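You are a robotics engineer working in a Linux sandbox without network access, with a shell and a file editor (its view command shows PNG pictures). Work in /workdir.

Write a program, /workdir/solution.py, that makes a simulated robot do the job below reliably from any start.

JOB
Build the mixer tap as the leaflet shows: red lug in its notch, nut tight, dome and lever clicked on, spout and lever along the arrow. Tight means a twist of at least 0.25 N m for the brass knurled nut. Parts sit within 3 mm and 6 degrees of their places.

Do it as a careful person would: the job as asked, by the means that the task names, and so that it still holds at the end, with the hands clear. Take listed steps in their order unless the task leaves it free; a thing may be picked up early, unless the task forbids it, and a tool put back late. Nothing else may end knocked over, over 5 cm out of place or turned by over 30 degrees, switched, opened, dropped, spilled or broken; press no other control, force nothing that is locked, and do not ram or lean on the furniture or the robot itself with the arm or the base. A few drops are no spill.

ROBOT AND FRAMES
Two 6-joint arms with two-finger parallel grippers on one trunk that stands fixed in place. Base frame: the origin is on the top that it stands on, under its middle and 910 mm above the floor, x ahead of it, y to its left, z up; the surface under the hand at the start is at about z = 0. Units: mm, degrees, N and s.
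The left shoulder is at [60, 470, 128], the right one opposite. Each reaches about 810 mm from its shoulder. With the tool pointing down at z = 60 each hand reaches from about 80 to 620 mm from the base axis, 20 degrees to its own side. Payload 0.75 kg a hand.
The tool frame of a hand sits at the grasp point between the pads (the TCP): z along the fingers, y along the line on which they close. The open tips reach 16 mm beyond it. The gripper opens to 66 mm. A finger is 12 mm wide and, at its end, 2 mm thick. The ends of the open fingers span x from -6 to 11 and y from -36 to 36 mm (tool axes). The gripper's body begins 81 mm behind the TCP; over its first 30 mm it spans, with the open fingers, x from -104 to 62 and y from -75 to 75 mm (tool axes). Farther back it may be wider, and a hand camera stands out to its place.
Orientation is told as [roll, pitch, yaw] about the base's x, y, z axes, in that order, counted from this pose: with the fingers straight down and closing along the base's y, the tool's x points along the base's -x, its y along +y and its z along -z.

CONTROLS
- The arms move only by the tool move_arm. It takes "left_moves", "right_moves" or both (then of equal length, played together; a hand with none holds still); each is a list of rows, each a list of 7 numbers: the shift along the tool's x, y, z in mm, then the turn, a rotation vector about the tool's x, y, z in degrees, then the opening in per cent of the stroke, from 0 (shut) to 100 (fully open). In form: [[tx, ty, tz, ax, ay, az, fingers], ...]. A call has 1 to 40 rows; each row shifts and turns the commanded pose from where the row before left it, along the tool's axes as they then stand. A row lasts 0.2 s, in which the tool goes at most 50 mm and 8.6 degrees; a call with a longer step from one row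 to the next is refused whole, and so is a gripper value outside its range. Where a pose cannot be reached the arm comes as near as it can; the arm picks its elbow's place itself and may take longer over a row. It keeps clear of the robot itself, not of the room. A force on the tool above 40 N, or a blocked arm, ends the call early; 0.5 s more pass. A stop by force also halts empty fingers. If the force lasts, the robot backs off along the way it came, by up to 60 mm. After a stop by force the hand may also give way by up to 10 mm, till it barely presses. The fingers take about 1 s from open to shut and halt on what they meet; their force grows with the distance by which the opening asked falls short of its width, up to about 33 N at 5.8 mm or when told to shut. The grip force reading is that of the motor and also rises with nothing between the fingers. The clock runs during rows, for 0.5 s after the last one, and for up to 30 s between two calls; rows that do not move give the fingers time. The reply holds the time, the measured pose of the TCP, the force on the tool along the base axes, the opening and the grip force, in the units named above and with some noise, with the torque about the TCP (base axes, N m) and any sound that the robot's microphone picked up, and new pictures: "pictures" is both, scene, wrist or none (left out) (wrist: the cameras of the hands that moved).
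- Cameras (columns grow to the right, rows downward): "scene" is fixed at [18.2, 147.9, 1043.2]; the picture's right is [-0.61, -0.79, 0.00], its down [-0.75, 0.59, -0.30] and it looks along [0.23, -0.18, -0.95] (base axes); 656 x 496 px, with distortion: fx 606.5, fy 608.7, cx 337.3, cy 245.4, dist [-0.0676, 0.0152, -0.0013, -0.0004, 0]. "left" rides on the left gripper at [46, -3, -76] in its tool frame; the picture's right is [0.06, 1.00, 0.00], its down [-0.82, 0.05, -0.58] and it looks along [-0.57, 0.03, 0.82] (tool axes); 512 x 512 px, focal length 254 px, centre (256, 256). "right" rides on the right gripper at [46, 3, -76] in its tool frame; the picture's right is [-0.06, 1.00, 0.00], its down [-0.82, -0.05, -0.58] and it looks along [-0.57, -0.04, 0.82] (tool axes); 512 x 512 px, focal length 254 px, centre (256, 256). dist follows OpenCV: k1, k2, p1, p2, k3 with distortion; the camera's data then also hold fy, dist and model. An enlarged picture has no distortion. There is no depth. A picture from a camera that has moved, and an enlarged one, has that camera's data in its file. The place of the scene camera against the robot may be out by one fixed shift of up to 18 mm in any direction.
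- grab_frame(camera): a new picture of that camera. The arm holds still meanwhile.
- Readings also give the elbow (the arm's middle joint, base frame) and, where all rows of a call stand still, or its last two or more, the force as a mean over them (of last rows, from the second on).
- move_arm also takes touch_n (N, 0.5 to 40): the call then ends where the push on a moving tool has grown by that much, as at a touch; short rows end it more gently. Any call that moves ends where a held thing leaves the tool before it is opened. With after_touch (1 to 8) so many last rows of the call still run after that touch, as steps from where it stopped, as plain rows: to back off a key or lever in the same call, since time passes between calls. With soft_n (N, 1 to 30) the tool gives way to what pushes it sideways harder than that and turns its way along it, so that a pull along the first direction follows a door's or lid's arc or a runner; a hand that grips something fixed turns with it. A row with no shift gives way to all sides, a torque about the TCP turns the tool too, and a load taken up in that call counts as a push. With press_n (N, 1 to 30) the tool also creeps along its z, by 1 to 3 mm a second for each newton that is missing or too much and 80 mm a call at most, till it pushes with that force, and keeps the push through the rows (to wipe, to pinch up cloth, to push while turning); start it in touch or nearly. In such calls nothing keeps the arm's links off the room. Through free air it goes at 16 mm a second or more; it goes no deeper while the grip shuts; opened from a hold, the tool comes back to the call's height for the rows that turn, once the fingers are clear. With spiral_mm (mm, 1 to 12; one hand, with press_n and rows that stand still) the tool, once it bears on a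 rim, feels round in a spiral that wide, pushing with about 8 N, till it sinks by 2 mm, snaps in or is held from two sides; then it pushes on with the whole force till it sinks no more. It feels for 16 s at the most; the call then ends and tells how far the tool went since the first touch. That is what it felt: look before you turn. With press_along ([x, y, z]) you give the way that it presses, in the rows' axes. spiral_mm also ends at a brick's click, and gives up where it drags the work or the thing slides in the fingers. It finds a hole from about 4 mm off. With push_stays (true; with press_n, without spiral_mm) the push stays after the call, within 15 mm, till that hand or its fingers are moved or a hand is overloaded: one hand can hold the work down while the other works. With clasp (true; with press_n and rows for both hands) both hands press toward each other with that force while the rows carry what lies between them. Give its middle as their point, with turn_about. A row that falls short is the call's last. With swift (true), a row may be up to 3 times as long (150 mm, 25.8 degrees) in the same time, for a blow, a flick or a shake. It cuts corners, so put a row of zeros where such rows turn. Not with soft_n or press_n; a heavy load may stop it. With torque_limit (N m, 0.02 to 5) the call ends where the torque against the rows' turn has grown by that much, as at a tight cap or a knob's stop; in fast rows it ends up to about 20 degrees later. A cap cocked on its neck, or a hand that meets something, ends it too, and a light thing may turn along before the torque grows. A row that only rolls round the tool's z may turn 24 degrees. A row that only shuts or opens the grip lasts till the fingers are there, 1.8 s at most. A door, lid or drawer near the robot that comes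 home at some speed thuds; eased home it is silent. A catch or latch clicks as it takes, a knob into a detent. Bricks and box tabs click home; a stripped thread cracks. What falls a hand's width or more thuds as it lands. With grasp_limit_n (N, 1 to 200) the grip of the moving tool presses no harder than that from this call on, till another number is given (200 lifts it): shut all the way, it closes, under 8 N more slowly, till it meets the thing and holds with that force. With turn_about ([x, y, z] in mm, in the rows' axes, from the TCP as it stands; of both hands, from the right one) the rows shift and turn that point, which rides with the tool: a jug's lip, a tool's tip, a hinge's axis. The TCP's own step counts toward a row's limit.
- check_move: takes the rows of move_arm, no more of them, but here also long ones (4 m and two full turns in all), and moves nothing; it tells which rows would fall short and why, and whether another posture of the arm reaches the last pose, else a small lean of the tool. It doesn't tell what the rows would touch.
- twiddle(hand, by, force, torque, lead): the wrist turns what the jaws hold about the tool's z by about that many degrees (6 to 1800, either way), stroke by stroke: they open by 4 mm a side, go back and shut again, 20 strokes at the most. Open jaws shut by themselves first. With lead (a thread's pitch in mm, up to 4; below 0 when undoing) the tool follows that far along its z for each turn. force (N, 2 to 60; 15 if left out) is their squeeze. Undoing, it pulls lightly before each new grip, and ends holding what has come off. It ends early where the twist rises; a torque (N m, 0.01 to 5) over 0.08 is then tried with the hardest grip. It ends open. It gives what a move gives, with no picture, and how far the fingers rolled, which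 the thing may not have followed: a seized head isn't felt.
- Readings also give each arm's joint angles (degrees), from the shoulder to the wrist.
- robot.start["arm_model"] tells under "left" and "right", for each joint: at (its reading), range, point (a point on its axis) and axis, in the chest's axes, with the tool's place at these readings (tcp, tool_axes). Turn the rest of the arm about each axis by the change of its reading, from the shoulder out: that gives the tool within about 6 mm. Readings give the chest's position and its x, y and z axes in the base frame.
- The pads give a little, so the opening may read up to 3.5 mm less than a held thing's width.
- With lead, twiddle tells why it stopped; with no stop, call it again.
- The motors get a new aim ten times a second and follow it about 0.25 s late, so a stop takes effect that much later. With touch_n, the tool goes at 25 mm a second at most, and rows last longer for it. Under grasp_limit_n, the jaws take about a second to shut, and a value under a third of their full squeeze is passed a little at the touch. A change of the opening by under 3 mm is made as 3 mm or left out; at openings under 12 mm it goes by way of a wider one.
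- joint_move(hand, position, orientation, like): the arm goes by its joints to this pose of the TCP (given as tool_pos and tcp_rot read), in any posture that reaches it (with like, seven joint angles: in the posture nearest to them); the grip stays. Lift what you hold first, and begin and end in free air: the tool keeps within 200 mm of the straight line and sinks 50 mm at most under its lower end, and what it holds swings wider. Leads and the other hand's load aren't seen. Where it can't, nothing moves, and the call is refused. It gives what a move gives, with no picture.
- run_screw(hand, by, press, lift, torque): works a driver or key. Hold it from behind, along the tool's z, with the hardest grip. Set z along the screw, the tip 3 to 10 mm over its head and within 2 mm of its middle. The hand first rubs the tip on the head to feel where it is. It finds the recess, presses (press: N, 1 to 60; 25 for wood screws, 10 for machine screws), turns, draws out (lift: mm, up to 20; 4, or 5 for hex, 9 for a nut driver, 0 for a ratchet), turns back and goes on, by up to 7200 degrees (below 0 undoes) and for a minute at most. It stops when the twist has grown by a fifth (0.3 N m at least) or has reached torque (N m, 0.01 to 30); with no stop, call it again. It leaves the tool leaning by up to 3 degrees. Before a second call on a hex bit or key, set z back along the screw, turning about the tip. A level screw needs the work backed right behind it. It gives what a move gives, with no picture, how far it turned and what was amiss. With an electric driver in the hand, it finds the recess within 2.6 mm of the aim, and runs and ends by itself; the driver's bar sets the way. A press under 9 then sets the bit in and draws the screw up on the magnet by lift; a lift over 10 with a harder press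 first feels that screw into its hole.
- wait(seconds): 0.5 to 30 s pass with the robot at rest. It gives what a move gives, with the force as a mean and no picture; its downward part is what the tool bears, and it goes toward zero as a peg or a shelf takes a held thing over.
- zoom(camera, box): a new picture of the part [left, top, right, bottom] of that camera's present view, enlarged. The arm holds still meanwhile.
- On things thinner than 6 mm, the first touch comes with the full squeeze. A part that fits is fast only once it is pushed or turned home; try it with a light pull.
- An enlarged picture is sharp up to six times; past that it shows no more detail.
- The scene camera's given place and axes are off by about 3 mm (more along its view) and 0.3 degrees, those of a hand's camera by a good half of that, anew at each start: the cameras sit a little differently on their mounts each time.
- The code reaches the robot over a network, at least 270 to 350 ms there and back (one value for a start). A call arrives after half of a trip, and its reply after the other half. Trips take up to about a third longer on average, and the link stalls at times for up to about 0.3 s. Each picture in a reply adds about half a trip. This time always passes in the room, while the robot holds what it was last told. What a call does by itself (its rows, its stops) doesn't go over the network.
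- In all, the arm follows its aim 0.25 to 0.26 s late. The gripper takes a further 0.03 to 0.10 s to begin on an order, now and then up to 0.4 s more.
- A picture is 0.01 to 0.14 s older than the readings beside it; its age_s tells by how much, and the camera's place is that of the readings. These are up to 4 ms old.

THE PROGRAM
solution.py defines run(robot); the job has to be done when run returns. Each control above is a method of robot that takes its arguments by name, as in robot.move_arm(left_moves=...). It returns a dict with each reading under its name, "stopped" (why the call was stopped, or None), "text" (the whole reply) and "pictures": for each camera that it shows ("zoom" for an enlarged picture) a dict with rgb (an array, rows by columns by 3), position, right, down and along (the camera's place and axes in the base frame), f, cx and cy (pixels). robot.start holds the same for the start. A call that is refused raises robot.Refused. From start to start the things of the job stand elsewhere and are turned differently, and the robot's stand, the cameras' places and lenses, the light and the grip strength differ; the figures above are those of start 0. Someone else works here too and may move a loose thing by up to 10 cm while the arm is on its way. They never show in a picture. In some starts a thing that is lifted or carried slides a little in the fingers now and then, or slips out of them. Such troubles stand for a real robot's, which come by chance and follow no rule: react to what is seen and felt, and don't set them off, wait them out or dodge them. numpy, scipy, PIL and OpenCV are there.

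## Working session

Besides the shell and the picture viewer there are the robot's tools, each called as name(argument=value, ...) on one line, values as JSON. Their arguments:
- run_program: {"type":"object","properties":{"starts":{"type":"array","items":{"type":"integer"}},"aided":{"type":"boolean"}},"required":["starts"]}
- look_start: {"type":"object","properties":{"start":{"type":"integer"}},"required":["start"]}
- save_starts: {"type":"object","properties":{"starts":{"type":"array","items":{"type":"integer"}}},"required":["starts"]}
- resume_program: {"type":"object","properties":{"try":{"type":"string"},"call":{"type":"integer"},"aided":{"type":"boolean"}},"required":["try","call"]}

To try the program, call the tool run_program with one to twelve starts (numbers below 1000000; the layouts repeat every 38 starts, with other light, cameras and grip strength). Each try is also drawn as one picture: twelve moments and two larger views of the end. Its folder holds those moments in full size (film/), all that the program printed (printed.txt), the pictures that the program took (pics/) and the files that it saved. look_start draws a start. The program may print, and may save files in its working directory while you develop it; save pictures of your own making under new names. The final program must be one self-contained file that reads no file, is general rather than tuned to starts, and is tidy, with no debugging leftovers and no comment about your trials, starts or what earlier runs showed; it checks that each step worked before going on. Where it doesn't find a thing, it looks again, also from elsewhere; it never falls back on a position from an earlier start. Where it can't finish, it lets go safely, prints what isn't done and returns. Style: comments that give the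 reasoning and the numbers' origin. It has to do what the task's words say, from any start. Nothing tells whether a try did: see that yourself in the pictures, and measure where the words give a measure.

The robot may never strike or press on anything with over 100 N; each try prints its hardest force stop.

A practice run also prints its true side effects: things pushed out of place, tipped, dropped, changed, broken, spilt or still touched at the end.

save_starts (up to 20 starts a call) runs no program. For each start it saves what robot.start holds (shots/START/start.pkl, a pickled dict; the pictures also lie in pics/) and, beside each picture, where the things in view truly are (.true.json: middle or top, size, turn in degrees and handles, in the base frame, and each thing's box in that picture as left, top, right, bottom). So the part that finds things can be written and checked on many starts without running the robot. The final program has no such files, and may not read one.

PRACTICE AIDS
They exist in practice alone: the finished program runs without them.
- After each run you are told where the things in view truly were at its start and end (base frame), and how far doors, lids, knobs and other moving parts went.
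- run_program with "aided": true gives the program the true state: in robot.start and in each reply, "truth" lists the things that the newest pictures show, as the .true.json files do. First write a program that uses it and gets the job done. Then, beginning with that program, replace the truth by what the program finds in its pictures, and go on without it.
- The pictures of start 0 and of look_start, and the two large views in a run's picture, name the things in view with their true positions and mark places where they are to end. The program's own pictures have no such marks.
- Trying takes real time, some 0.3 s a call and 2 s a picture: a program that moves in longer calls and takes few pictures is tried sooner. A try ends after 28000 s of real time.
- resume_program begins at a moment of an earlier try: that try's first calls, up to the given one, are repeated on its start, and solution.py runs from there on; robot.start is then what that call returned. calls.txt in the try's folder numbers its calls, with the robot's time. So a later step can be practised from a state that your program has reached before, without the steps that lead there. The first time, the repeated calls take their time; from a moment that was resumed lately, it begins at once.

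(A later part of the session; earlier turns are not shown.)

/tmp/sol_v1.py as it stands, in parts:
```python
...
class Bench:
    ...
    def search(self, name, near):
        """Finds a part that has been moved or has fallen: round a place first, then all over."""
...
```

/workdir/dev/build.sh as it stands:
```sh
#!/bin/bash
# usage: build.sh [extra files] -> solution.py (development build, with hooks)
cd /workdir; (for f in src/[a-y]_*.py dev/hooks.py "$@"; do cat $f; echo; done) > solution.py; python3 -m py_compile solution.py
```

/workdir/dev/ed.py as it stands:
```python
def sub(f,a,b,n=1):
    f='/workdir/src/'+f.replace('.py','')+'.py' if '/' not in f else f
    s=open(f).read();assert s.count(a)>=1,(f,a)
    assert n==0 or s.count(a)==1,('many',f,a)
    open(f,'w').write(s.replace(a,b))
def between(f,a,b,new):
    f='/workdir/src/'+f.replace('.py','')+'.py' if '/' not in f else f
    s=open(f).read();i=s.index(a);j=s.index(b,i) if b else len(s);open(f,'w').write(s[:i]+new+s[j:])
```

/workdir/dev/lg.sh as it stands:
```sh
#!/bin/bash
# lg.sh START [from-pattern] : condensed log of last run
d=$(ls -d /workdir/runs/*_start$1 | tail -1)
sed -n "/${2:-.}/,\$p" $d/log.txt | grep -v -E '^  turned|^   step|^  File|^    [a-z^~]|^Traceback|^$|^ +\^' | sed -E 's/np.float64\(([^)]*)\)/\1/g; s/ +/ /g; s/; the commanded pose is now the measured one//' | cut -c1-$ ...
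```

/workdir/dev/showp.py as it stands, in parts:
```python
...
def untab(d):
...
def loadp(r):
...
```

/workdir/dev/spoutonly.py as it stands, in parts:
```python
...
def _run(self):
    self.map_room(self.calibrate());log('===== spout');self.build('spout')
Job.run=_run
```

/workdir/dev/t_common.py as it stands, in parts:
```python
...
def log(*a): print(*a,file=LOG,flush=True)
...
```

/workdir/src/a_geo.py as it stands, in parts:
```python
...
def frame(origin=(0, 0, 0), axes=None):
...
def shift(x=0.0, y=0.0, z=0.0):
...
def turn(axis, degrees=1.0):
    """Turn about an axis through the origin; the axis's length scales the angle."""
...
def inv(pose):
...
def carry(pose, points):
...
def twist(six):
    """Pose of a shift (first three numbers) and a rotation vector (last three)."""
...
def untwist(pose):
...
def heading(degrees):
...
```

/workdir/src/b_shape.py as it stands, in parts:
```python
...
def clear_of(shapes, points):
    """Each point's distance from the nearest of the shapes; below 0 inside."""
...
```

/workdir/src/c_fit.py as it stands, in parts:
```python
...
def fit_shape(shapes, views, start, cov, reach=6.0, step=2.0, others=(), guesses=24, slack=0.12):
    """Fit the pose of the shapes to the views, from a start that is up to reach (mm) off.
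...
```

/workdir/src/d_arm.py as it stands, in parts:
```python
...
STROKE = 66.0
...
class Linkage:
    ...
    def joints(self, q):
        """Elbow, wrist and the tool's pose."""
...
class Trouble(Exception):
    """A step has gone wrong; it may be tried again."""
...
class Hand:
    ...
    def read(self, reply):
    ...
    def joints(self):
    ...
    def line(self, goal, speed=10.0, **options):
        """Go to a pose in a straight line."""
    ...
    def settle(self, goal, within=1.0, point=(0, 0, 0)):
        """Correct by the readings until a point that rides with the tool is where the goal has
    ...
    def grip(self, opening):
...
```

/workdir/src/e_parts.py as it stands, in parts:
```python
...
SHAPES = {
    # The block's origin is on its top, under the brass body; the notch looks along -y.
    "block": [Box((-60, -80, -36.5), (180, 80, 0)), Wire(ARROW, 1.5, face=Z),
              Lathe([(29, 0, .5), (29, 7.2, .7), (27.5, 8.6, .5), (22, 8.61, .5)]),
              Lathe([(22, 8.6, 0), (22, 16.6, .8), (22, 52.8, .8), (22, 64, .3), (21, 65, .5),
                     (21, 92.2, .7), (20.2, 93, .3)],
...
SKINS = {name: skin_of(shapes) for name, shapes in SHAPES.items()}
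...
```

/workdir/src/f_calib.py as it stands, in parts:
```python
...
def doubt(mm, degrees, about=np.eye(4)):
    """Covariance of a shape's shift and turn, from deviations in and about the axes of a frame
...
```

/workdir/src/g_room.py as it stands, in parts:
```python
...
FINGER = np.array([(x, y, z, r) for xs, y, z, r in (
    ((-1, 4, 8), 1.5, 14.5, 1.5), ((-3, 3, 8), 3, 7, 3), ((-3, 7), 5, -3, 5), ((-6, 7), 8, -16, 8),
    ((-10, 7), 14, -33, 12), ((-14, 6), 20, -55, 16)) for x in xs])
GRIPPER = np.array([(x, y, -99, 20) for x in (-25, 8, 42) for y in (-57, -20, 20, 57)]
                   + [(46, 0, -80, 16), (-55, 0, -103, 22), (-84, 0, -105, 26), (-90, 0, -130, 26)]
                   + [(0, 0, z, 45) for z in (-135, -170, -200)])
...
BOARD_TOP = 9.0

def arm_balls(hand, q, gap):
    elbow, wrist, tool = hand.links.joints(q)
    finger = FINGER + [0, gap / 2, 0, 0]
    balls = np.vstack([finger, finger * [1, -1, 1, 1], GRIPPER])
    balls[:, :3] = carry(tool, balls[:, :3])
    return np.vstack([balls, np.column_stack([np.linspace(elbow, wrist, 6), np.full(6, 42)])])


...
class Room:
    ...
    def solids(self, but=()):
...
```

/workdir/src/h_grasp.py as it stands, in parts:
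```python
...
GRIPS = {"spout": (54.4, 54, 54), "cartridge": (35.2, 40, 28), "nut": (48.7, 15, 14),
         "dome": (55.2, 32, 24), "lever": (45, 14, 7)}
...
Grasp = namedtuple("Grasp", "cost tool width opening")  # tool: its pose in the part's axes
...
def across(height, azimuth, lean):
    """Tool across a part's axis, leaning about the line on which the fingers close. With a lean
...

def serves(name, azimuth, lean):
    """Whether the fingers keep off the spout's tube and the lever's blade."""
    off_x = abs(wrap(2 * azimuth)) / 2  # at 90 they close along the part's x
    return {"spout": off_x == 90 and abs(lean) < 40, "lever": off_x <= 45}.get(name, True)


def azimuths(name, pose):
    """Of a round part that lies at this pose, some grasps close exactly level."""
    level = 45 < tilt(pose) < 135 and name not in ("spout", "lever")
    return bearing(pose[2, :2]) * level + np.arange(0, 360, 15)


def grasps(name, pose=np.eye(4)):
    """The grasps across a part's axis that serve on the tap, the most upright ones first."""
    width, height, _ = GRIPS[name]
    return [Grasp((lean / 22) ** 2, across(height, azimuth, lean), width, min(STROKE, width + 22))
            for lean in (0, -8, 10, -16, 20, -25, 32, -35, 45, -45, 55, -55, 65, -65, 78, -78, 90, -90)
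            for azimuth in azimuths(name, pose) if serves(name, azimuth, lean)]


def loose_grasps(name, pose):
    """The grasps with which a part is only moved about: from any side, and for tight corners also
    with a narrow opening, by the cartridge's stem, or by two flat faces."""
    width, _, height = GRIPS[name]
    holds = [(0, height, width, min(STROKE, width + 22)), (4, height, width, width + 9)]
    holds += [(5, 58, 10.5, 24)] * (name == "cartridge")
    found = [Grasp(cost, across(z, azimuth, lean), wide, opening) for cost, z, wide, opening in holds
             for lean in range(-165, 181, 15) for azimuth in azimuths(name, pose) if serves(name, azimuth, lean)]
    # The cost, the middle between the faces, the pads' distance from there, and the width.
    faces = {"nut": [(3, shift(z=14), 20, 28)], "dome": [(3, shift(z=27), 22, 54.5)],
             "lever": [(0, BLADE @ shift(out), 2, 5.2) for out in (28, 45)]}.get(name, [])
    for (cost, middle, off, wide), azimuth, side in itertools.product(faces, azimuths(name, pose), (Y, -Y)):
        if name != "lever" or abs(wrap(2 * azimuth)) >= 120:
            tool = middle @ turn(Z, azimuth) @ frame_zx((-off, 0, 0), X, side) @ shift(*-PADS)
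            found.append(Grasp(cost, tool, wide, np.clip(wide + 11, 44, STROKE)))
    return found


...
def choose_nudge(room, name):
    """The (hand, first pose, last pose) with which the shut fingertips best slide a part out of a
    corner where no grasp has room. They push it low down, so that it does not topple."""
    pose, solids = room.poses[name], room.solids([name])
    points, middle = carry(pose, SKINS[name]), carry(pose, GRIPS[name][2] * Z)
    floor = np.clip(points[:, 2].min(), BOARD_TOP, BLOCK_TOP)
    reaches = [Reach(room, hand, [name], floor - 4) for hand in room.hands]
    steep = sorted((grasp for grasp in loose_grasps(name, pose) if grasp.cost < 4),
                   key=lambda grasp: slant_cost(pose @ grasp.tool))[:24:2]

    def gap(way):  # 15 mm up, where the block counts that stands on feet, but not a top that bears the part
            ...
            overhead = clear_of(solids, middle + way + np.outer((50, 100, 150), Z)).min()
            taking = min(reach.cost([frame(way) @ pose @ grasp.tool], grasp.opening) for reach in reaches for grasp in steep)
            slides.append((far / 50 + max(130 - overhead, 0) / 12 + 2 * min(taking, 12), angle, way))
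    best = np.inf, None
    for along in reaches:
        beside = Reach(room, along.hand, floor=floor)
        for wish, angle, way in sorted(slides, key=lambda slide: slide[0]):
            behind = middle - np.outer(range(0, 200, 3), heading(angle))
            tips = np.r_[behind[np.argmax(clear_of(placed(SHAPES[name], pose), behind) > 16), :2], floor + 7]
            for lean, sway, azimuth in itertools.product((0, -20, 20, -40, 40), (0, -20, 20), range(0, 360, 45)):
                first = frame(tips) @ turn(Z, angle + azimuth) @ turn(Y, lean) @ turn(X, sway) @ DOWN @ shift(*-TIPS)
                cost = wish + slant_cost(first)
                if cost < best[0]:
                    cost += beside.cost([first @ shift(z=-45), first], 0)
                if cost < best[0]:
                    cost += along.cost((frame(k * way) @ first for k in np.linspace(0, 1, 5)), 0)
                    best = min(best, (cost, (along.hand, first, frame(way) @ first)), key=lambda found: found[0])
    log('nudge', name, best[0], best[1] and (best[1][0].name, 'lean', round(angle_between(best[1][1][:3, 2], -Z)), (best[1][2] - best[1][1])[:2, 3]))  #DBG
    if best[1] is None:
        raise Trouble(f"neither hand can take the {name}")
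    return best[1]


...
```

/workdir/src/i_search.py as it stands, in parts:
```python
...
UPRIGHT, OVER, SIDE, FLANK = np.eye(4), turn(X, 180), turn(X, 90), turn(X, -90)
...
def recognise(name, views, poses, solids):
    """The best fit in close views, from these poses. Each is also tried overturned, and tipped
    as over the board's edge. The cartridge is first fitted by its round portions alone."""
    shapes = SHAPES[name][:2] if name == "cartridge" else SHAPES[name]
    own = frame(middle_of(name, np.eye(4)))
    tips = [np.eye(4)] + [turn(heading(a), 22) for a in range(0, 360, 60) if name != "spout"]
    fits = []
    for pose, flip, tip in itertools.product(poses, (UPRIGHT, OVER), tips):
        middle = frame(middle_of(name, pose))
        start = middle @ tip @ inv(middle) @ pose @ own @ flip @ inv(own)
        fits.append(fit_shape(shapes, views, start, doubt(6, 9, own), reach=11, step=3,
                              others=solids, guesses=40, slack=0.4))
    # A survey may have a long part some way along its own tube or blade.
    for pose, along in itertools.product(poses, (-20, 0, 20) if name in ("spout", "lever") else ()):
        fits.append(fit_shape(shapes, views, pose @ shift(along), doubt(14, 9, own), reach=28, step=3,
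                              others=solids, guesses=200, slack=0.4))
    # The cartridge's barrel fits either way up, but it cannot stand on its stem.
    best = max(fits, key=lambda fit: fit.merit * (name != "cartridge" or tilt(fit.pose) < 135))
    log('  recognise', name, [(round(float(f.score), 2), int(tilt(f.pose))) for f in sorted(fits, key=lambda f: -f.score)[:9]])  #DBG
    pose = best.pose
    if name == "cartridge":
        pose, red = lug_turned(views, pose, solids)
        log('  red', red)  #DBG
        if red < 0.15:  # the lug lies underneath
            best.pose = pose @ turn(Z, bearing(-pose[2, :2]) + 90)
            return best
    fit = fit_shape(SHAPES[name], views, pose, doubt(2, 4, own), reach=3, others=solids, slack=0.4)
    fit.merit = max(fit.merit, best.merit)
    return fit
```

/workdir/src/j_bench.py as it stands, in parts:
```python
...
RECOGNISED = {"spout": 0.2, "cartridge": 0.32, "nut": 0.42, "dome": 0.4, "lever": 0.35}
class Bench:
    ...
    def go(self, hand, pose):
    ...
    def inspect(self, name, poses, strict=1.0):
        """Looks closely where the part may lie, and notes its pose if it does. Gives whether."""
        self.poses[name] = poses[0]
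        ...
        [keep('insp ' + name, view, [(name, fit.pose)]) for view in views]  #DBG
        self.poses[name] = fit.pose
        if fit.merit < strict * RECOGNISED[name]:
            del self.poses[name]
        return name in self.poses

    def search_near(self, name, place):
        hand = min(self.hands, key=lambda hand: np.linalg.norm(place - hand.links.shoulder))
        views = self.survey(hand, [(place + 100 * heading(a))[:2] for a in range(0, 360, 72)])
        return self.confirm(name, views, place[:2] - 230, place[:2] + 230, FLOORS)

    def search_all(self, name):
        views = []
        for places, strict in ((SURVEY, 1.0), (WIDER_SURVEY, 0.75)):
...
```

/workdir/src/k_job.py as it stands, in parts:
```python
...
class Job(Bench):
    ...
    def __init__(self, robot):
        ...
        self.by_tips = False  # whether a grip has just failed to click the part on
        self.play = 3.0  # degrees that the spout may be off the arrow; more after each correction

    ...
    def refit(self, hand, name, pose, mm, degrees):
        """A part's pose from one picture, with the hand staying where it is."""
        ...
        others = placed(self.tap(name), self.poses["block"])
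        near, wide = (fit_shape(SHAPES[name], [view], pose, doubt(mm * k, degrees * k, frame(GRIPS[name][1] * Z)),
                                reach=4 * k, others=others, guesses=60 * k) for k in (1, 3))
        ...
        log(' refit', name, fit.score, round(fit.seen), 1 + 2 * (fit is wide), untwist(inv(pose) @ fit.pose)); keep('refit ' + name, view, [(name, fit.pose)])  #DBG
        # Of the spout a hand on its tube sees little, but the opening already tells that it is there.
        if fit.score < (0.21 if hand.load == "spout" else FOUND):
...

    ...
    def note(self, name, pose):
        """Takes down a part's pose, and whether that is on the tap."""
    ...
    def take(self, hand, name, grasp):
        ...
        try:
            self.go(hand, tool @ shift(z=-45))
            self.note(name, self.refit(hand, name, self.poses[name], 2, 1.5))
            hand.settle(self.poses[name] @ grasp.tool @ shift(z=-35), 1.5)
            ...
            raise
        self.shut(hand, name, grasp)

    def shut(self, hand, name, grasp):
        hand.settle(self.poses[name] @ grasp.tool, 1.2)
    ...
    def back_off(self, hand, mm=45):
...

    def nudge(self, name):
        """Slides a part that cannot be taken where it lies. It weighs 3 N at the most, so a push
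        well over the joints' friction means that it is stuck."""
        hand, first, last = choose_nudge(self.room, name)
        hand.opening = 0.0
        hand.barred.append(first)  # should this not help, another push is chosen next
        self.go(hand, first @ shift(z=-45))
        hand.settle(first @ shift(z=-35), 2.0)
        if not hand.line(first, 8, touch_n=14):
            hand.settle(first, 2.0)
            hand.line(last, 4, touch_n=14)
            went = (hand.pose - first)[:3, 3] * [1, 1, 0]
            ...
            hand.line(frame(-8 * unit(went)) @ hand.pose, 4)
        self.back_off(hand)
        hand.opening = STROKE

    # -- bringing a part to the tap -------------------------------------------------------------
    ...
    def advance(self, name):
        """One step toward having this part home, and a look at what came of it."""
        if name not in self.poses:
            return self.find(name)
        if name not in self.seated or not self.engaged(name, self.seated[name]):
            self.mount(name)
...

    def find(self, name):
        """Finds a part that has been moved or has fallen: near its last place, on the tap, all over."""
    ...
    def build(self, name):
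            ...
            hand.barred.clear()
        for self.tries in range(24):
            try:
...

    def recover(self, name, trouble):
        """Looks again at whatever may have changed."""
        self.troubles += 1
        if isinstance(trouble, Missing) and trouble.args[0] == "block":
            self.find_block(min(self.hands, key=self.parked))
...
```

View /workdir/v/p.png

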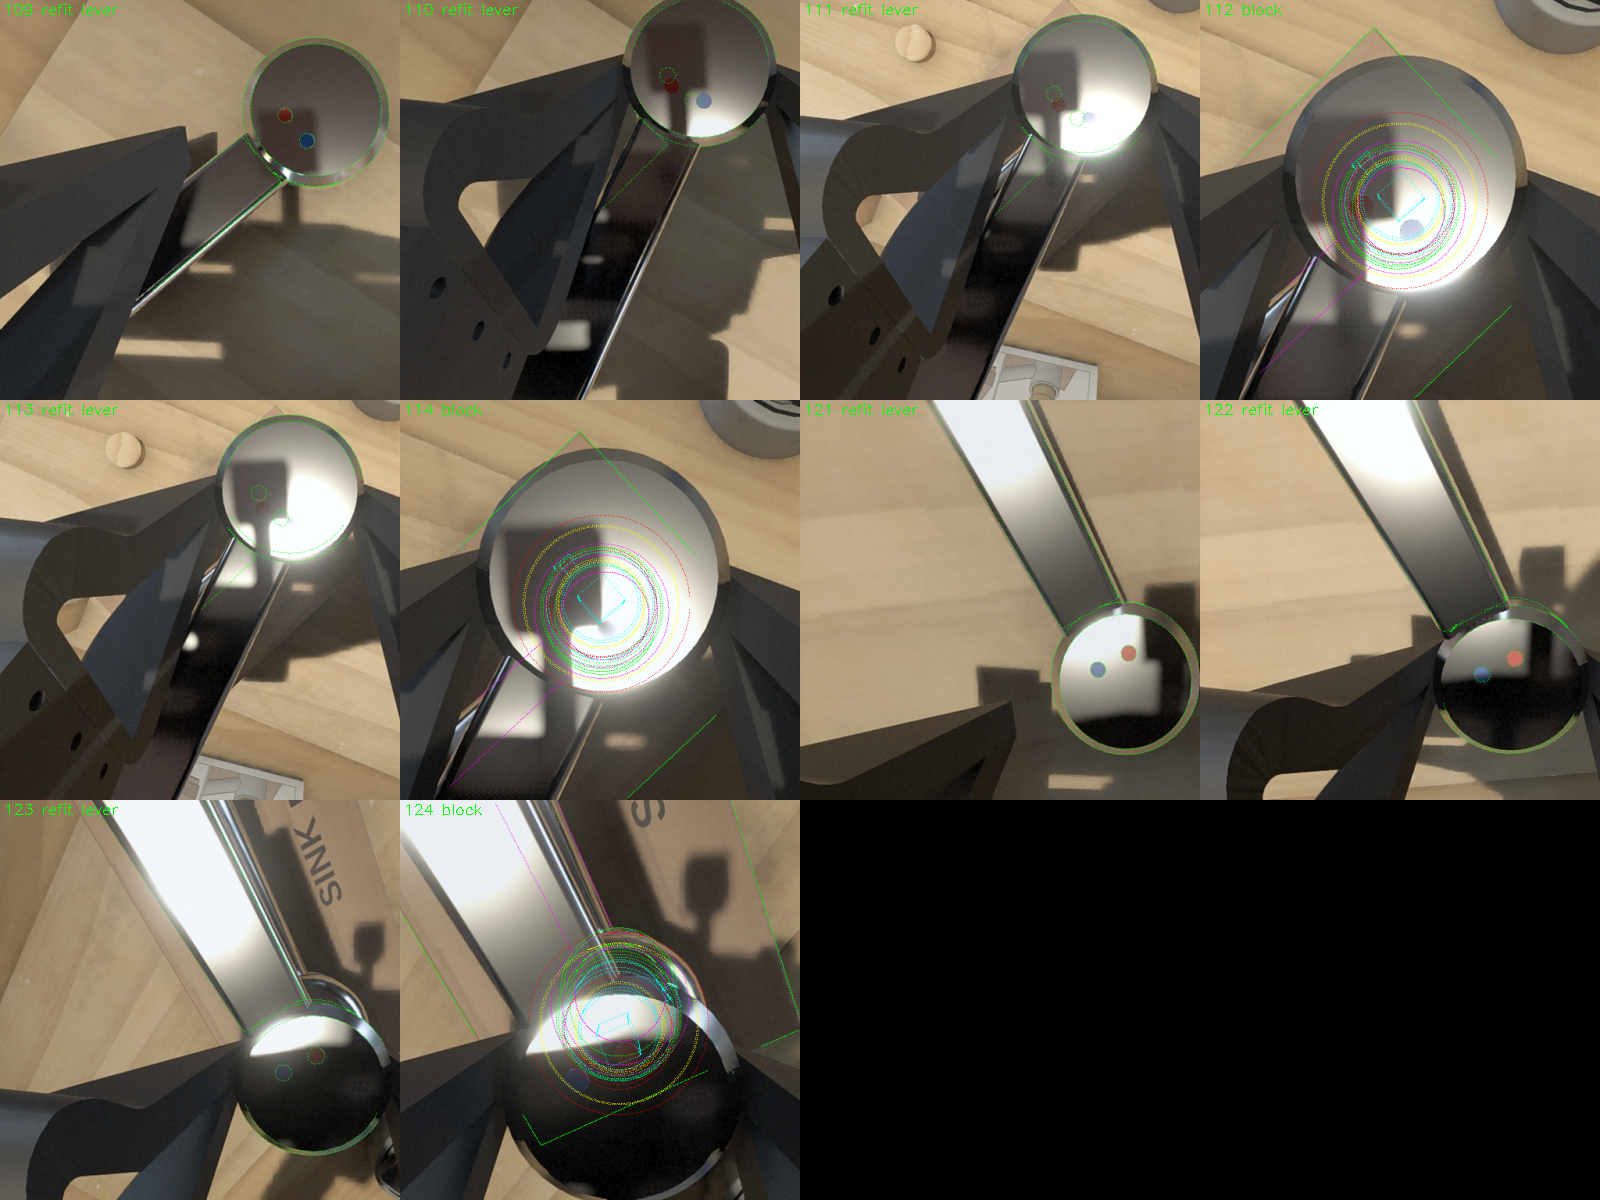

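```bash
cd /workdir && python3 - <<'EOF'
import glob,re
out=[]
for f in sorted(glob.glob('runs/02[3-9]*/log.txt')+glob.glob('runs/03*/log.txt')):
    s=open(f).read()
    if '===== lever' not in s: continue
    s=s[s.index('===== lever'):]
    for m in re.finditer(r' above [^\n]*\n((?:(?:  press [5679]|  press 3|    !!)[^\n]*\n)+)',s):
        zs=[float(re.search(r'\[\s*\S+\s+\S+\s+(\S+)',l[l.index('}'):]).group(1)) for l in m.group(1).split('\n') if l.startswith('  press')]
        out.append((zs[-1],len(zs),f[5:16]))
print(sorted(out)[:3],sorted(out)[-14:]);print([z for z,_,_ in sorted(out)])
EOF
cat > /tmp/t4.py <<'EOF'
exec(open('/workdir/dev/dv.py').read())
def own(name,g,gap):
    f=FINGER+[0,gap/2,0,0];b=np.vstack([f,f*[1,-1,1,1],GRIPPER])
    return (clear_of(SHAPES[name][1:2],carry(g,b[:,:3]))-b[:,3]).min()
for name in('lever','spout'):
  w,h,h2=GRIPS[name]
  for hh in {h,h2}:
    print(name,hh)
    for lean in (0,-16,20,-25,32,-35,45,-45,65,-65,90,-90,135):
        print(lean,[int(min(own(name,across(hh,a,lean),w),own(name,across(hh,a,lean),66))) for a in range(0,181,15)])
EOF
python3 /tmp/t4.py
```

```text
[(118.99, 4, '028_start52'), (119.44, 1, '024_start3/'), (119.55, 1, '028_start60')] [(120.77, 1, '030_start65'), (120.87, 1, '026_start46'), (120.89, 1, '030_start69'), (120.89, 1, '031_start58'), (121.08, 1, '027_start55'), (121.42, 1, '026_start49'), (121.44, 3, '031_start72'), (121.62, 1, '026_start47'), (121.95, 1, '023_start33'), (123.21, 1, '030_start66'), (123.43, 1, '028_start61'), (125.43, 1, '030_start68'), (125.67, 3, '031_start58'), (129.37, 8, '031_start58')]
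[118.99, 119.44, 119.55, 119.57, 119.68, 119.7, 119.72, 120.02, 120.03, 120.17, 120.2, 120.24, 120.35, 120.61, 120.69, 120.76, 120.77, 120.87, 120.89, 120.89, 121.08, 121.42, 121.44, 121.62, 121.95, 123.21, 123.43, 125.43, 125.67, 129.37]
lever 14
0 [20, 14, 8, 2, -4, -7, -7, -7, -5, 1, 7, 13, 19]
-16 [21, 16, 9, 3, -1, -5, -6, -7, -6, 0, 6, 12, 18]
20 [16, 11, 5, 0, -6, -7, -6, -6, -1, 1, 8, 14, 20]
-25 [21, 15, 9, 3, 0, -4, -6, -6, -6, 0, 5, 11, 16]
32 [14, 8, 1, -4, -6, -6, -6, -4, -2, 1, 8, 13, 19]
-35 [21, 16, 9, 3, -1, -4, -6, -6, -6, -3, 2, 9, 6]
45 [2, 6, -4, -8, -10, -7, -6, -3, -3, 2, 6, 12, 18]
-45 [21, 15, 10, 3, -2, -3, -7, -8, -9, -7, 0, 0, -10]
65 [-6, -9, -13, -12, -6, -7, -7, -4, -2, 0, 5, 11, 18]
-65 [19, 13, 7, 3, -1, -3, -6, -6, -11, -14, -13, -5, -1]
90 [-1, -4, -7, -7, -7, -6, -5, -5, -3, 0, 6, 12, 18]
-90 [19, 13, 6, 0, 0, -3, -4, -6, -10, -16, -17, -9, -6]
135 [18, 12, 6, 1, -2, -4, -4, -3, -2, 0, 7, 13, 19]
lever 7
0 [18, 12, 7, 1, -3, -5, -5, -5, -3, 1, 7, 14, 19]
-16 [22, 17, 10, 4, -1, -3, -5, -7, -6, -2, 4, 10, 16]
20 [14, 8, 2, -5, -9, -9, -4, -4, -2, 4, 10, 16, 22]
-25 [23, 17, 12, 5, 0, -4, -4, -10, -8, -5, 2, 8, 14]
32 [10, 7, -1, -8, -9, -8, -5, -4, 0, 5, 10, 16, 21]
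-35 [23, 17, 12, 7, 1, -4, -5, -8, -10, -7, 0, 4, 0]
45 [0, 3, -9, -13, -13, -8, -5, -4, 1, 5, 10, 16, 21]
-45 [23, 17, 12, 7, 2, -3, -6, -6, -10, -9, -4, -3, -16]
65 [-4, -8, -11, -12, -13, -7, -2, 0, 1, 5, 8, 13, 19]
-65 [22, 17, 12, 7, 3, 0, -1, -9, -9, -15, -16, -12, -6]
90 [-3, -6, 0, -1, 0, 0, 0, 0, 1, 2, 7, 13, 19]
-90 [20, 15, 9, 6, 3, 2, 1, -1, -5, -9, -10, -11, -6]
135 [20, 15, 10, 5, 1, -1, -1, -1, 0, 4, 9, 14, 20]
spout 54
0 [30, 25, 19, 14, 8, 2, 1, 0, 5, 11, 17, 22, 28]
-16 [29, 24, 18, 13, 7, 2, 0, 0, 6, 12, 17, 23, 29]
20 [16, 26, 21, 16, 10, 4, 0, 2, 6, 11, 17, 22, 27]
-25 [29, 23, 18, 12, 7, 2, 0, 1, 7, 13, 18, 24, 29]
32 [-12, 6, 21, 15, 10, 4, 1, 2, 7, 12, 17, 23, 28]
-35 [29, 23, 18, 12, 7, 2, -1, 2, 8, 14, 15, 20, 13]
45 [-30, 0, 9, 5, 6, 4, 2, 2, 7, 13, 18, 24, 29]
-45 [29, 24, 18, 13, 7, 1, 0, 2, 8, 12, -3, 2, -3]
65 [-21, -18, -25, -13, -3, 2, 2, 3, 7, 12, 18, 23, 29]
-65 [28, 22, 17, 11, 6, 0, 0, 1, 0, -4, -16, -17, -18]
90 [-28, -20, -19, -20, -11, -4, 2, 4, 9, 14, 19, 24, 29]
-90 [27, 22, 16, 11, 5, 2, 0, -2, -10, -18, -21, -14, -30]
135 [5, 10, 0, -10, -11, -16, -7, 1, 9, 15, 21, 26, 31]
```

```bash
cd /workdir && cat > /tmp/e3.py <<'EOF'
exec(open('/workdir/dev/ed.py').read())
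# hand balls, shared
sub('g_room','''def arm_balls(hand, q, gap):
    elbow, wrist, tool = hand.links.joints(q)
    finger = FINGER + [0, gap / 2, 0, 0]
    balls = np.vstack([finger, finger * [1, -1, 1, 1], GRIPPER])
    balls[:, :3] = carry(tool, balls[:, :3])
    return np.vstack([balls, np.column_stack([np.linspace(elbow, wrist, 6), np.full(6, 42)])])
''','''def hand_balls(tool, gap):
    finger = FINGER + [0, gap / 2, 0, 0]
    balls = np.vstack([finger, finger * [1, -1, 1, 1], GRIPPER])
    balls[:, :3] = carry(tool, balls[:, :3])
    return balls


def arm_balls(hand, q, gap):
    elbow, wrist, tool = hand.links.joints(q)
    return np.vstack([hand_balls(tool, gap), np.column_stack([np.linspace(elbow, wrist, 6), np.full(6, 42)])])
''')
between('h_grasp','def serves(','def azimuths(','''def serves(name, height, azimuth, lean):
    """Whether the hand keeps off the spout's tube, and off the lever's blade, which it would turn."""
    if name == "lever":
        balls = hand_balls(across(height, azimuth, lean), GRIPS[name][0])
        return (clear_of(SHAPES[name][1:2], balls[:, :3]) - balls[:, 3]).min() > 3
    return name != "spout" or azimuth % 180 == 90 and abs(lean) < 40


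''')
sub('h_grasp','if serves(name, azimuth, lean)]\n\n\ndef loose','if serves(name, height, azimuth, lean)]\n\n\ndef loose')
between('h_grasp','def loose_grasps(','    # The cost, the middle between','''def loose_grasps(name, pose):
    """The grasps with which a part is only moved about: from any side, and for tight corners also
    with a narrow opening, or by two flat faces."""
    width, _, height = GRIPS[name]
    found = [Grasp(cost, across(height, azimuth, lean), width, opening)
             for lean in range(-165, 181, 15) for azimuth in azimuths(name, pose) if serves(name, height, azimuth, lean)
             for cost, opening in ((0, min(STROKE, width + 22)), (4, width + 9))]
''')
sub('h_grasp',"> 16), :2], floor + 7]","> 16), :2], floor + 12]")
sub('h_grasp',"np.linspace(0, 1, 5)), 0)","np.linspace(0, 1, 13)), 0)")
sub('h_grasp','''    corner where no grasp has room. They push it low down, so that it does not topple."""''','''    corner where no grasp has room. They push 12 mm up: lower, a sagging hand would drag what
    bears the part; higher, the part would topple."""''')
between('k_job','        near, wide = (fit_shape','        # Of the spout a hand','''        starts = [(1, 0), (3, 0)] + [(2, angle) for angle in (-30, -15, 15, 30) if name == "lever"]
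        fits = [fit_shape(SHAPES[name], [view], pose @ turn(Z, angle), doubt(mm * k, degrees * k, frame(GRIPS[name][1] * Z)),
                          reach=4 * k, others=others, guesses=60 * k) for k, angle in starts]
        fit = max(fits, key=lambda fit: fit.score + 0.08 * (fit is fits[0]))  # the expected pose is favoured
        log(' refit', name, fit.score, round(fit.seen), fits.index(fit), untwist(inv(pose) @ fit.pose)); keep('refit ' + name, view, [(name, fit.pose)])  #DBG
''')
between('k_job','    def nudge(self','        hand, first, last','''    def nudge(self, name):
        """Slides a part that cannot be taken where it lies. It weighs 3 N at the most, so a push
        well over the joints' friction means that it is stuck."""
        if not self.inspect(name, [self.poses[name]]):
            return
''')
sub('k_job',"hand.line(first, 8, touch_n=14)","hand.line(first, 8, touch_n=10)")
sub('k_job',"hand.line(last, 4, touch_n=14)","hand.line(last, 4, touch_n=10)")
sub('k_job','''        self.back_off(hand)
        hand.opening = STROKE
''','''        self.back_off(hand, 90)
''')
# barring
between('k_job','        try:\n            self.go(hand, tool @ shift(z=-45))','        self.shut(hand, name, grasp)\n\n    def shut','''        self.attempt = hand, tool
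        self.go(hand, tool @ shift(z=-45))
        self.note(name, self.refit(hand, name, self.poses[name], 2, 1.5))
        hand.settle(self.poses[name] @ grasp.tool @ shift(z=-35), 1.5)
        if hand.line(self.poses[name] @ grasp.tool, 8, touch_n=22):
            raise Trouble(f"the fingers meet something short of the {name}")
''')
sub('k_job','''        self.play = 3.0''','''        self.attempt = None  # the hand and its pose with which the present step took its part
        self.play = 3.0''')
sub('k_job','''        """Looks again at whatever may have changed."""
        self.troubles += 1
''','''        """Bars the grasp that has failed, and looks again at whatever may have changed."""
        self.troubles += 1
        if self.attempt:
            self.attempt[0].barred.append(self.attempt[1])
''')
sub('k_job','''        if name not in self.poses:
            return self.find(name)
''','''        self.attempt = None
        if name not in self.poses:
            return self.find(name)
''')
# plausibility
sub('j_bench','''        self.poses[name] = fit.pose
        if fit.merit < strict * RECOGNISED[name]:
            del self.poses[name]
        return name in self.poses
''','''        self.poses[name] = fit.pose
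        if fit.merit < strict * RECOGNISED[name] or not self.borne(name):
            del self.poses[name]
        return name in self.poses

    def borne(self, name):
        """Whether a part can rest where it seems to be, give or take 12 mm. The leaflet's drawings
        and the corners of the board fit a part at times, but in the air or inside the top."""
        points = carry(self.poses[name], SKINS[name])
        bearers = self.room.solids([name, "leaflet's room"])
        return points[:, 2].min() > -12 and (points[:, 2].min() < BOARD_TOP + 14 or clear_of(bearers, points).min() < 12)
''')
sub('j_bench',"give or take 12 mm","give or take a good 10 mm")
sub('i_search','''    for pose, flip, tip in itertools.product(poses, (UPRIGHT, OVER), tips):
        middle''','''    topples = [(poses[0], turn(heading(a), 90)) for a in range(0, 180, 30) if name not in ("spout", "lever")]
    for (pose, tip), flip in itertools.product([*itertools.product(poses, tips), *topples], (UPRIGHT, OVER)):
        middle''')
sub('i_search','''Each is also tried overturned, and tipped
    as over the board's edge. The cartridge''','''Each is also tried overturned, tipped
    as over the board's edge, and toppled. The cartridge''')
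EOF
python3 /tmp/e3.py; grep -n "barred" src/*.py
cat > /tmp/t5.py <<'EOF'
import sys
sys.argv=['x']
exec(open('/workdir/dev/showp.py').read().split("if __name__")[0])
import os;os.chdir('/tmp');exec(open('/workdir/dev/hooks.py').read())
L=[]
def log(*a): L.append(a)
def keep(*a): pass
rng=np.random.default_rng(0)
class H: load=None
class J(Job):
    def __init__(s): s.seated={};s.poses={'block':shift(z=-999)}
n=0
for r in ['031_start58','031_start72','030_start65','030_start67','030_start64','030_start66']:
    for i,(tag,v,items) in enumerate(loadp(r)):
        if not tag.startswith('refit'): continue
        name,T=items[0]
        if name in('nut',) : continue
        h=H();view=untab(v);h.look=lambda *a:view;h.load=name
        S=T@twist(rng.normal(size=6)*[1,1,1,1,1,1]);n+=1
        try: P=J().refit(h,name,S,2,3)
        except Missing: continue
        d=untwist(inv(T)@P);d[5]*=name!='dome'
        if np.linalg.norm(d[:3])>2.5 or np.linalg.norm(d[3:])>4: print(r,i,name,L[-1][2:5],d)
print(n)
EOF
python3 /tmp/t5.py
```

```text
src/d_arm.py:123:        self.barred = []  # poses that this arm has failed to get to
src/d_arm.py:186:            self.barred.append(goal)
src/h_grasp.py:111:        if any(np.linalg.norm(untwist(inv(barred) @ pose) * [1, 1, 1, 2, 2, 1]) < 30 for barred in self.hand.barred):
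src/k_job.py:201:        hand.barred.append(first)  # should this not help, another push is chosen next
src/k_job.py:300:            hand.barred.append(hand.pose)  # another grasp or heading is chosen next
src/k_job.py:616:            hand.barred.clear()
src/k_job.py:636:            self.attempt[0].barred.append(self.attempt[1])
031_start58 105 lever (np.float64(0.5964621713272146), 392, 1) [ 3.16  0.17  1.57 -4.6   0.43 12.65]
031_start58 110 lever (np.float64(0.6354066495424024), 283, 5) [ 0.01  0.42  0.16  1.36 -0.11 20.3 ]
031_start58 111 lever (np.float64(0.48708509607012235), 318, 4) [-0.07 -0.18  0.04 -0.86  0.49 20.37]
031_start58 113 lever (np.float64(0.3987181055821175), 312, 4) [ 1.    0.09  0.7  -1.05 -3.29 21.95]
031_start72 16 spout (np.float64(0.6840077578014571), 104, 1) [ 1.9   0.45  2.16 -1.64  0.68 -0.87]
031_start72 24 spout (np.float64(0.32715599742445506), 558, 0) [ 0.03 -2.79  0.19 -2.72 -0.21  0.63]
031_start72 37 cartridge (np.float64(0.6267364351318574), 384, 0) [-0.06  0.03  0.25 -0.07 -0.2  -6.7 ]
031_start72 71 dome (np.float64(0.6801986067667152), 254, 1) [-5.52  4.86 -3.06 -2.17 -0.71 -0.  ]
031_start72 115 lever (np.float64(0.5157105363993012), 392, 0) [-1.28  2.67 -0.17  0.39  0.41  3.35]
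031_start72 119 lever (np.float64(0.3023196568701719), 351, 0) [ 1.34  2.03 -3.58  1.64 -0.71  0.45]
031_start72 128 lever (np.float64(0.5416081341440279), 203, 0) [-1.56  4.16 -0.1   2.84 -2.17 -1.51]
031_start72 133 lever (np.float64(0.6954023693334094), 286, 4) [-1.2   6.27  1.43  2.37  0.01 10.5 ]
158
```

```bash
cd /workdir && python3 - <<'EOF'
exec(open('/workdir/dev/ed.py').read())
sub('k_job','''        self.back_off(hand, 90)
''','''        self.back_off(hand, 90)  # to where the gripper's body was: there the fingers can open
        hand.grip(STROKE)
''')
sub('k_job','range(24)','range(30)')
EOF
(timeout 570 python3 dev/plan.py $(seq 0 37) > /tmp/p0.txt 2>&1 &  timeout 570 python3 dev/plan3.py 2 70 > /tmp/p2.txt 2>&1; wait); sed -E 's/^([0-9]+) .*\| (lever [^|]*)(\| lever aside[^|]*)?$/\1 \2 \3/' /tmp/p0.txt | sed -E 's/^([0-9]+) [0-9]+s .*\| lever/\1 lever/' | cut -c1-60 | tr '\n' ';'; echo; grep -c . /tmp/p2.txt; grep -v home /tmp/p2.txt | cut -c1-200;  grep -c NUDGE /tmp/p2.txt
```

```text
0 lever  1.9 l lean 0 way 0 ;1 lever  3 l lean 8 way 0 ;2 lever  9.3 l lean 32 way 0 ;3 lever  1.9 l lean 0 way 0 ;4 lever  7.5 l lean 32 way 0 ;5 lever  3.1 l lean 10 way 0 ;6 lever  1.8 l lean 0 way 0 ;7 lever  2.1 l lean 0 way 0 ;8 lever  1.7 l lean 0 way 0 ;9 lever  2.1 l lean 0 way 0 ;10 lever  11.4 l lean way 0 ;11 lever  4.1 l lean 20 way 0 ;12 lever  2 l lean 0 way 0 ;13 lever  1.8 l lean 0 way 0 ;14 lever  2.7 l lean 10 way 0 ;15 lever  1.8 l lean 0 way 0 ;16 lever  1.8 l lean 0 way 0 ;17 lever  1.8 l lean 0 way 0 ;18 lever  2.5 l lean 8 way 0 ;19 lever  3.3 l lean 20 way 0 ;20 lever  3 l lean 10 way 0 ;21 lever  2.2 l lean 0 way 0 ;22 lever  1.9 l lean 0 way 0 ;23 lever  3.4 l lean 20 way 0 ;24 lever  1.7 l lean 0 way 0 ;25 lever  1.7 l lean 0 way 0 ;26 lever  2.9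 l lean 8 way 0 ;27 lever  6 l lean 32 way 0 ;28 lever  4.8 l lean 32 way 0 ;29 lever  4.4 l lean 32 way 0 ;30 lever  2 l lean 0 way 0 ;31 lever  1.8 l lean 0 way 0 ;32 lever  1.9 l lean 0 way 0 ;33 lever  5.5 l lean 32 way 0 ;34 lever  1.9 l lean 0 way 0 ;35 lever  3.2 l lean 20 way 0 ;36 lever  0.7 l lean 0 way 0 ;37 lever  2 l lean 0 way 0 ;
70
31 cartridge [ 334. -175.] t90 gaps 7 273 NONE 3s
9 cartridge [103. -67.] t90 gaps 1 33 NONE 3s
22 cartridge [ 56. -65.] t90 gaps 6 0 NONE 3s
36 nut [ 323. -139.] t180 gaps 6 273 NUDGE(r [122.  44.] 5s) NUDGE(r [ 9. 49.] 4s) NUDGE(r [ -9. -49.] 4s) NUDGE(r [ 9. 49.] 4s) NUDGE(r [ -9. -49.] 4s) NUDGE(r [ 9. 49.] 4s) 32s
19 cartridge [86. 42.] t90 gaps 1 12 NUDGE(l [-9. 49.] 1s) NUDGE(l [  9. -49.] 1s) NUDGE(l [-9. 49.] 1s) NUDGE(l [  9. -49.] 1s) NUDGE(l [-9. 49.] 1s) NUDGE(l [  9. -49.] 1s) 12s
14 dome [142.  87.] t180 gaps 1 85 NUDGE(l [ -23. -128.] 5s) NUDGE(r [-31.  85.] 5s) NUDGE(l [  9. -49.] 6s) NUDGE(r [-9. 49.] 4s) NUDGE(l [  9. -49.] 6s) NUDGE(r [-9. 49.] 5s) 38s
23
```

```bash
cd /workdir && dev/build.sh && cat > dev/sum.sh <<'EOF'
#!/bin/bash
# sum.sh STARTS : only what was unusual in each run
for s in "$@"; do echo -n "#$s: "; W=110 /workdir/dev/lg.sh $s '===== spout' | grep -E '^TROUBLE|^inspect|^nudge|aside|^check' | awk '/^check/{ok=($3>=0.36); n[$2]++; if(ok) next} {print} END{printf "checks"; for(k in n) printf " %s:%d",substr(k,1,3),n[k]; print ""}' | sed -E "s/\[\(0[^]]*\)\]//; s/[(),'\"]//g; s/cartridge/car/; s/inspect/I/; s/choose/C/; s/tilt /t/; s/yaw /y/; s/ mid//; s/lean //; s/\. / /g; s/TROUBLE (Trouble)?/T:/; s/stopped in row [0-9]+ //; s/the held thing left the tool.*/SLIP/" | tr '\n' '|'; echo; done
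EOF
chmod +x dev/sum.sh; dev/sum.sh 64 66 69
```

```text
#64: T:left hand: SLIP|I dome 0.21 0.21 437 [258 304 25.] t81 y-5|I dome 0.67 0.67 404 [306 101 36.] t89 y-151|T:Missinglever|I lever 0.1 0.18 710 [437 211 15.] t173 y-91|I lever 0.5 0.55 1068 [357 259 26.] t2 y-94|T:left hand: SLIP|I lever 0.62 0.65 1061 [359 263 27.] t2 y-91|checks nut:2 car:1 spo:3 lev:1 dom:2|
#66: checks nut:2 car:1 spo:2 lev:2 dom:2|
#69: T:Missingspout|I spout 0.44 0.57 1387 [ 285 -200 65.] t0 y-4|T:Missinglever|I lever 0.05 0.05 714 [429 306 24.] t158 y66|I lever 0.63 0.66 1072 [326 285 25.] t1 y72|checks nut:3 car:1 spo:3 lev:1 dom:1|
```

run_program(starts=[76,77,78,79,80,81])

```text
start 76: the program ran to its end; ended at 1100 s after 412 calls; force stops 0; side effects: none; picture: runs/032_start76/film.png
truly, at the start (base frame, mm): tap body block middle [226.0, -31.0, 84.0], turned -19.0 degrees; tap cartridge middle [195.0, 138.0, 42.0], turned -85.0 degrees; swivel spout middle [295.0, -255.0, 34.0], turned 154.0 degrees; brass knurled nut middle [258.0, 241.0, 23.0], turned 177.0 degrees; chrome dome cover middle [295.0, 152.0, 36.0], turned 71.0 degrees; tap lever middle [344.0, 345.0, 28.0], turned 91.0 degrees; tap parts board middle [289.0, -15.0, 40.0], turned -91.0 degrees; tap leaflet middle [612.0, -30.0, 133.0], turned -98.0 degrees
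truly, at the end (base frame, mm): tap body block middle [224.0, -35.0, 84.0], turned -17.0 degrees; tap cartridge middle [165.0, -19.0, 164.0], turned -20.0 degrees; swivel spout middle [248.0, -43.0, 133.0], turned -17.0 degrees; brass knurled nut middle [166.0, -18.0, 161.0], turned 134.0 degrees; chrome dome cover middle [166.0, -18.0, 157.0], turned 54.0 degrees; tap lever middle [202.0, -30.0, 205.0], turned -18.0 degrees
The tap is built.

start 77: the program ran to its end; ended at 1007 s after 369 calls; force stops 0; side effects: none; picture: runs/032_start77/film.png
truly, at the start (base frame, mm): tap body block middle [330.0, -11.0, 84.0], turned 6.0 degrees; tap cartridge middle [170.0, -59.0, 42.0], turned 93.0 degrees; swivel spout middle [256.0, -276.0, 27.0], turned -92.0 degrees; brass knurled nut middle [435.0, 355.0, 19.0], turned -5.0 degrees; chrome dome cover middle [132.0, 79.0, 33.0], turned -169.0 degrees; tap lever middle [322.0, 352.0, 19.0], turned -34.0 degrees; tap parts board middle [296.0, 0.0, 40.0], turned -90.0 degrees; tap leaflet middle [589.0, 30.0, 133.0], turned -86.0 degrees
truly, at the end (base frame, mm): tap body block middle [329.0, -10.0, 84.0], turned 6.0 degrees; tap cartridge middle [269.0, -17.0, 164.0], turned 2.0 degrees; swivel spout middle [354.0, -5.0, 133.0], turned 7.0 degrees; brass knurled nut middle [269.0, -16.0, 161.0], turned -174.0 degrees; chrome dome cover middle [269.0, -16.0, 157.0], turned 140.0 degrees; tap lever middle [307.0, -12.0, 205.0], turned 5.0 degrees
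The tap is built.

start 78: the program ran to its end; ended at 976 s after 363 calls; force stops 0; side effects: none; picture: runs/032_start78/film.png
truly, at the start (base frame, mm): tap body block middle [311.0, -44.0, 84.0], turned 130.0 degrees; tap cartridge middle [137.0, 216.0, 42.0], turned 67.0 degrees; swivel spout middle [315.0, -331.0, 25.0], turned -67.0 degrees; brass knurled nut middle [272.0, 260.0, 23.0], turned -61.0 degrees; chrome dome cover middle [321.0, 180.0, 36.0], turned -168.0 degrees; tap lever middle [388.0, 283.0, 28.0], turned 156.0 degrees; tap parts board middle [285.0, -31.0, 40.0], turned -87.0 degrees; tap leaflet middle [587.0, 4.0, 133.0], turned -95.0 degrees
truly, at the end (base frame, mm): tap body block middle [315.0, -40.0, 84.0], turned 131.0 degrees; swivel spout middle [296.0, -21.0, 133.0], turned 132.0 degrees; chrome dome cover middle [354.0, -85.0, 157.0], turned -97.0 degrees; tap lever middle [329.0, -56.0, 205.0], turned 130.0 degrees
The tap is built.

start 79: the program ran to its end; ended at 848 s after 316 calls; force stops 0; side effects: none; picture: runs/032_start79/film.png
truly, at the start (base frame, mm): tap body block middle [202.0, -11.0, 84.0], turned -16.0 degrees; tap cartridge middle [143.0, 239.0, 42.0], turned -71.0 degrees; swivel spout middle [255.0, -177.0, 67.0], turned -1.0 degrees; brass knurled nut middle [248.0, 340.0, 23.0], turned 142.0 degrees; chrome dome cover middle [159.0, 359.0, 36.0], turned -164.0 degrees; tap lever middle [340.0, 247.0, 28.0], turned -93.0 degrees; tap parts board middle [255.0, 23.0, 40.0], turned -91.0 degrees; tap leaflet middle [598.0, -81.0, 133.0], turned -89.0 degrees
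truly, at the end (base frame, mm): tap body block middle [198.0, -12.0, 84.0], turned -15.0 degrees; tap cartridge middle [140.0, 3.0, 164.0], turned -15.0 degrees; swivel spout middle [222.0, -21.0, 133.0], turned -17.0 degrees; brass knurled nut middle [140.0, 4.0, 161.0], turned 39.0 degrees; chrome dome cover middle [140.0, 4.0, 157.0], turned -110.0 degrees; tap lever middle [177.0, -5.0, 205.0], turned -15.0 degrees
The tap is built.

start 80: the program ran to its end; ended at 879 s after 336 calls; force stops 0; side effects: none; picture: runs/032_start80/film.png
truly, at the start (base frame, mm): tap body block middle [226.0, -80.0, 84.0], turned -178.0 degrees; tap cartridge middle [318.0, 94.0, 42.0], turned -14.0 degrees; swivel spout middle [273.0, -244.0, 33.0], turned 168.0 degrees; brass knurled nut middle [393.0, 350.0, 19.0], turned -12.0 degrees; chrome dome cover middle [279.0, 181.0, 36.0], turned -86.0 degrees; tap lever middle [230.0, 386.0, 19.0], turned -17.0 degrees; tap parts board middle [288.0, -14.0, 40.0], turned -86.0 degrees; tap leaflet middle [595.0, -3.0, 133.0], turned -82.0 degrees
truly, at the end (base frame, mm): tap body block middle [231.0, -79.0, 84.0], turned -178.0 degrees; tap cartridge middle [291.0, -76.0, 164.0], turned -178.0 degrees; swivel spout middle [205.0, -79.0, 133.0], turned -179.0 degrees; chrome dome cover middle [291.0, -77.0, 157.0], turned -99.0 degrees; tap lever middle [253.0, -78.0, 205.0], turned -180.0 degrees
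The tap is built.

start 81: the program ran to its end; ended at 1068 s after 398 calls; force stops 0; side effects: none; picture: runs/032_start81/film.png
truly, at the start (base frame, mm): tap body block middle [308.0, 5.0, 84.0], turned -151.0 degrees; tap cartridge middle [94.0, 307.0, 16.0], turned -93.0 degrees; swivel spout middle [272.0, -270.0, 30.0], turned 16.0 degrees; brass knurled nut middle [227.0, 360.0, 22.0], turned -127.0 degrees; chrome dome cover middle [299.0, 209.0, 36.0], turned -89.0 degrees; tap lever middle [350.0, 305.0, 28.0], turned 16.0 degrees; tap parts board middle [296.0, 14.0, 40.0], turned -89.0 degrees; tap leaflet middle [567.0, -132.0, 133.0], turned -91.0 degrees
truly, at the end (base frame, mm): tap body block middle [310.0, 12.0, 84.0], turned -147.0 degrees; tap cartridge middle [360.0, 46.0, 164.0], turned -147.0 degrees; swivel spout middle [287.0, 1.0, 133.0], turned -149.0 degrees; brass knurled nut middle [361.0, 45.0, 161.0], turned 88.0 degrees; chrome dome cover middle [361.0, 45.0, 157.0], turned -82.0 degrees; tap lever middle [328.0, 25.0, 205.0], turned -149.0 degrees
The tap is built.
```

```bash
cd /workdir; dev/sum.sh 76 77 78 79 80 81
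```

```text
#76: checks nut:5 car:1 spo:3 lev:1 dom:1|
#77: T:Missingcar|I car 0.15 0.16 435 [196 -58 36.] t97 y-178|I car 0.17 0.17 455 [ 410 -200 78.] t87 y-179|I car 0.58 0.61 789 [194 -29 38.] t1 y93|T:right hand: SLIP|checks nut:3 car:1 spo:3 lev:1 dom:1|
#78: checks nut:2 car:1 spo:3 lev:2 dom:2|
#79: checks nut:2 car:1 spo:2 lev:1 dom:1|
#80: checks nut:2 car:1 spo:3 lev:2 dom:2|
#81: C car aside 11.71 left 35.2 105 way 10.2|I car 0.64 0.6 640 [169 238 25.] t91 y-18|checks nut:2 car:2 spo:3 lev:1 dom:1|
```

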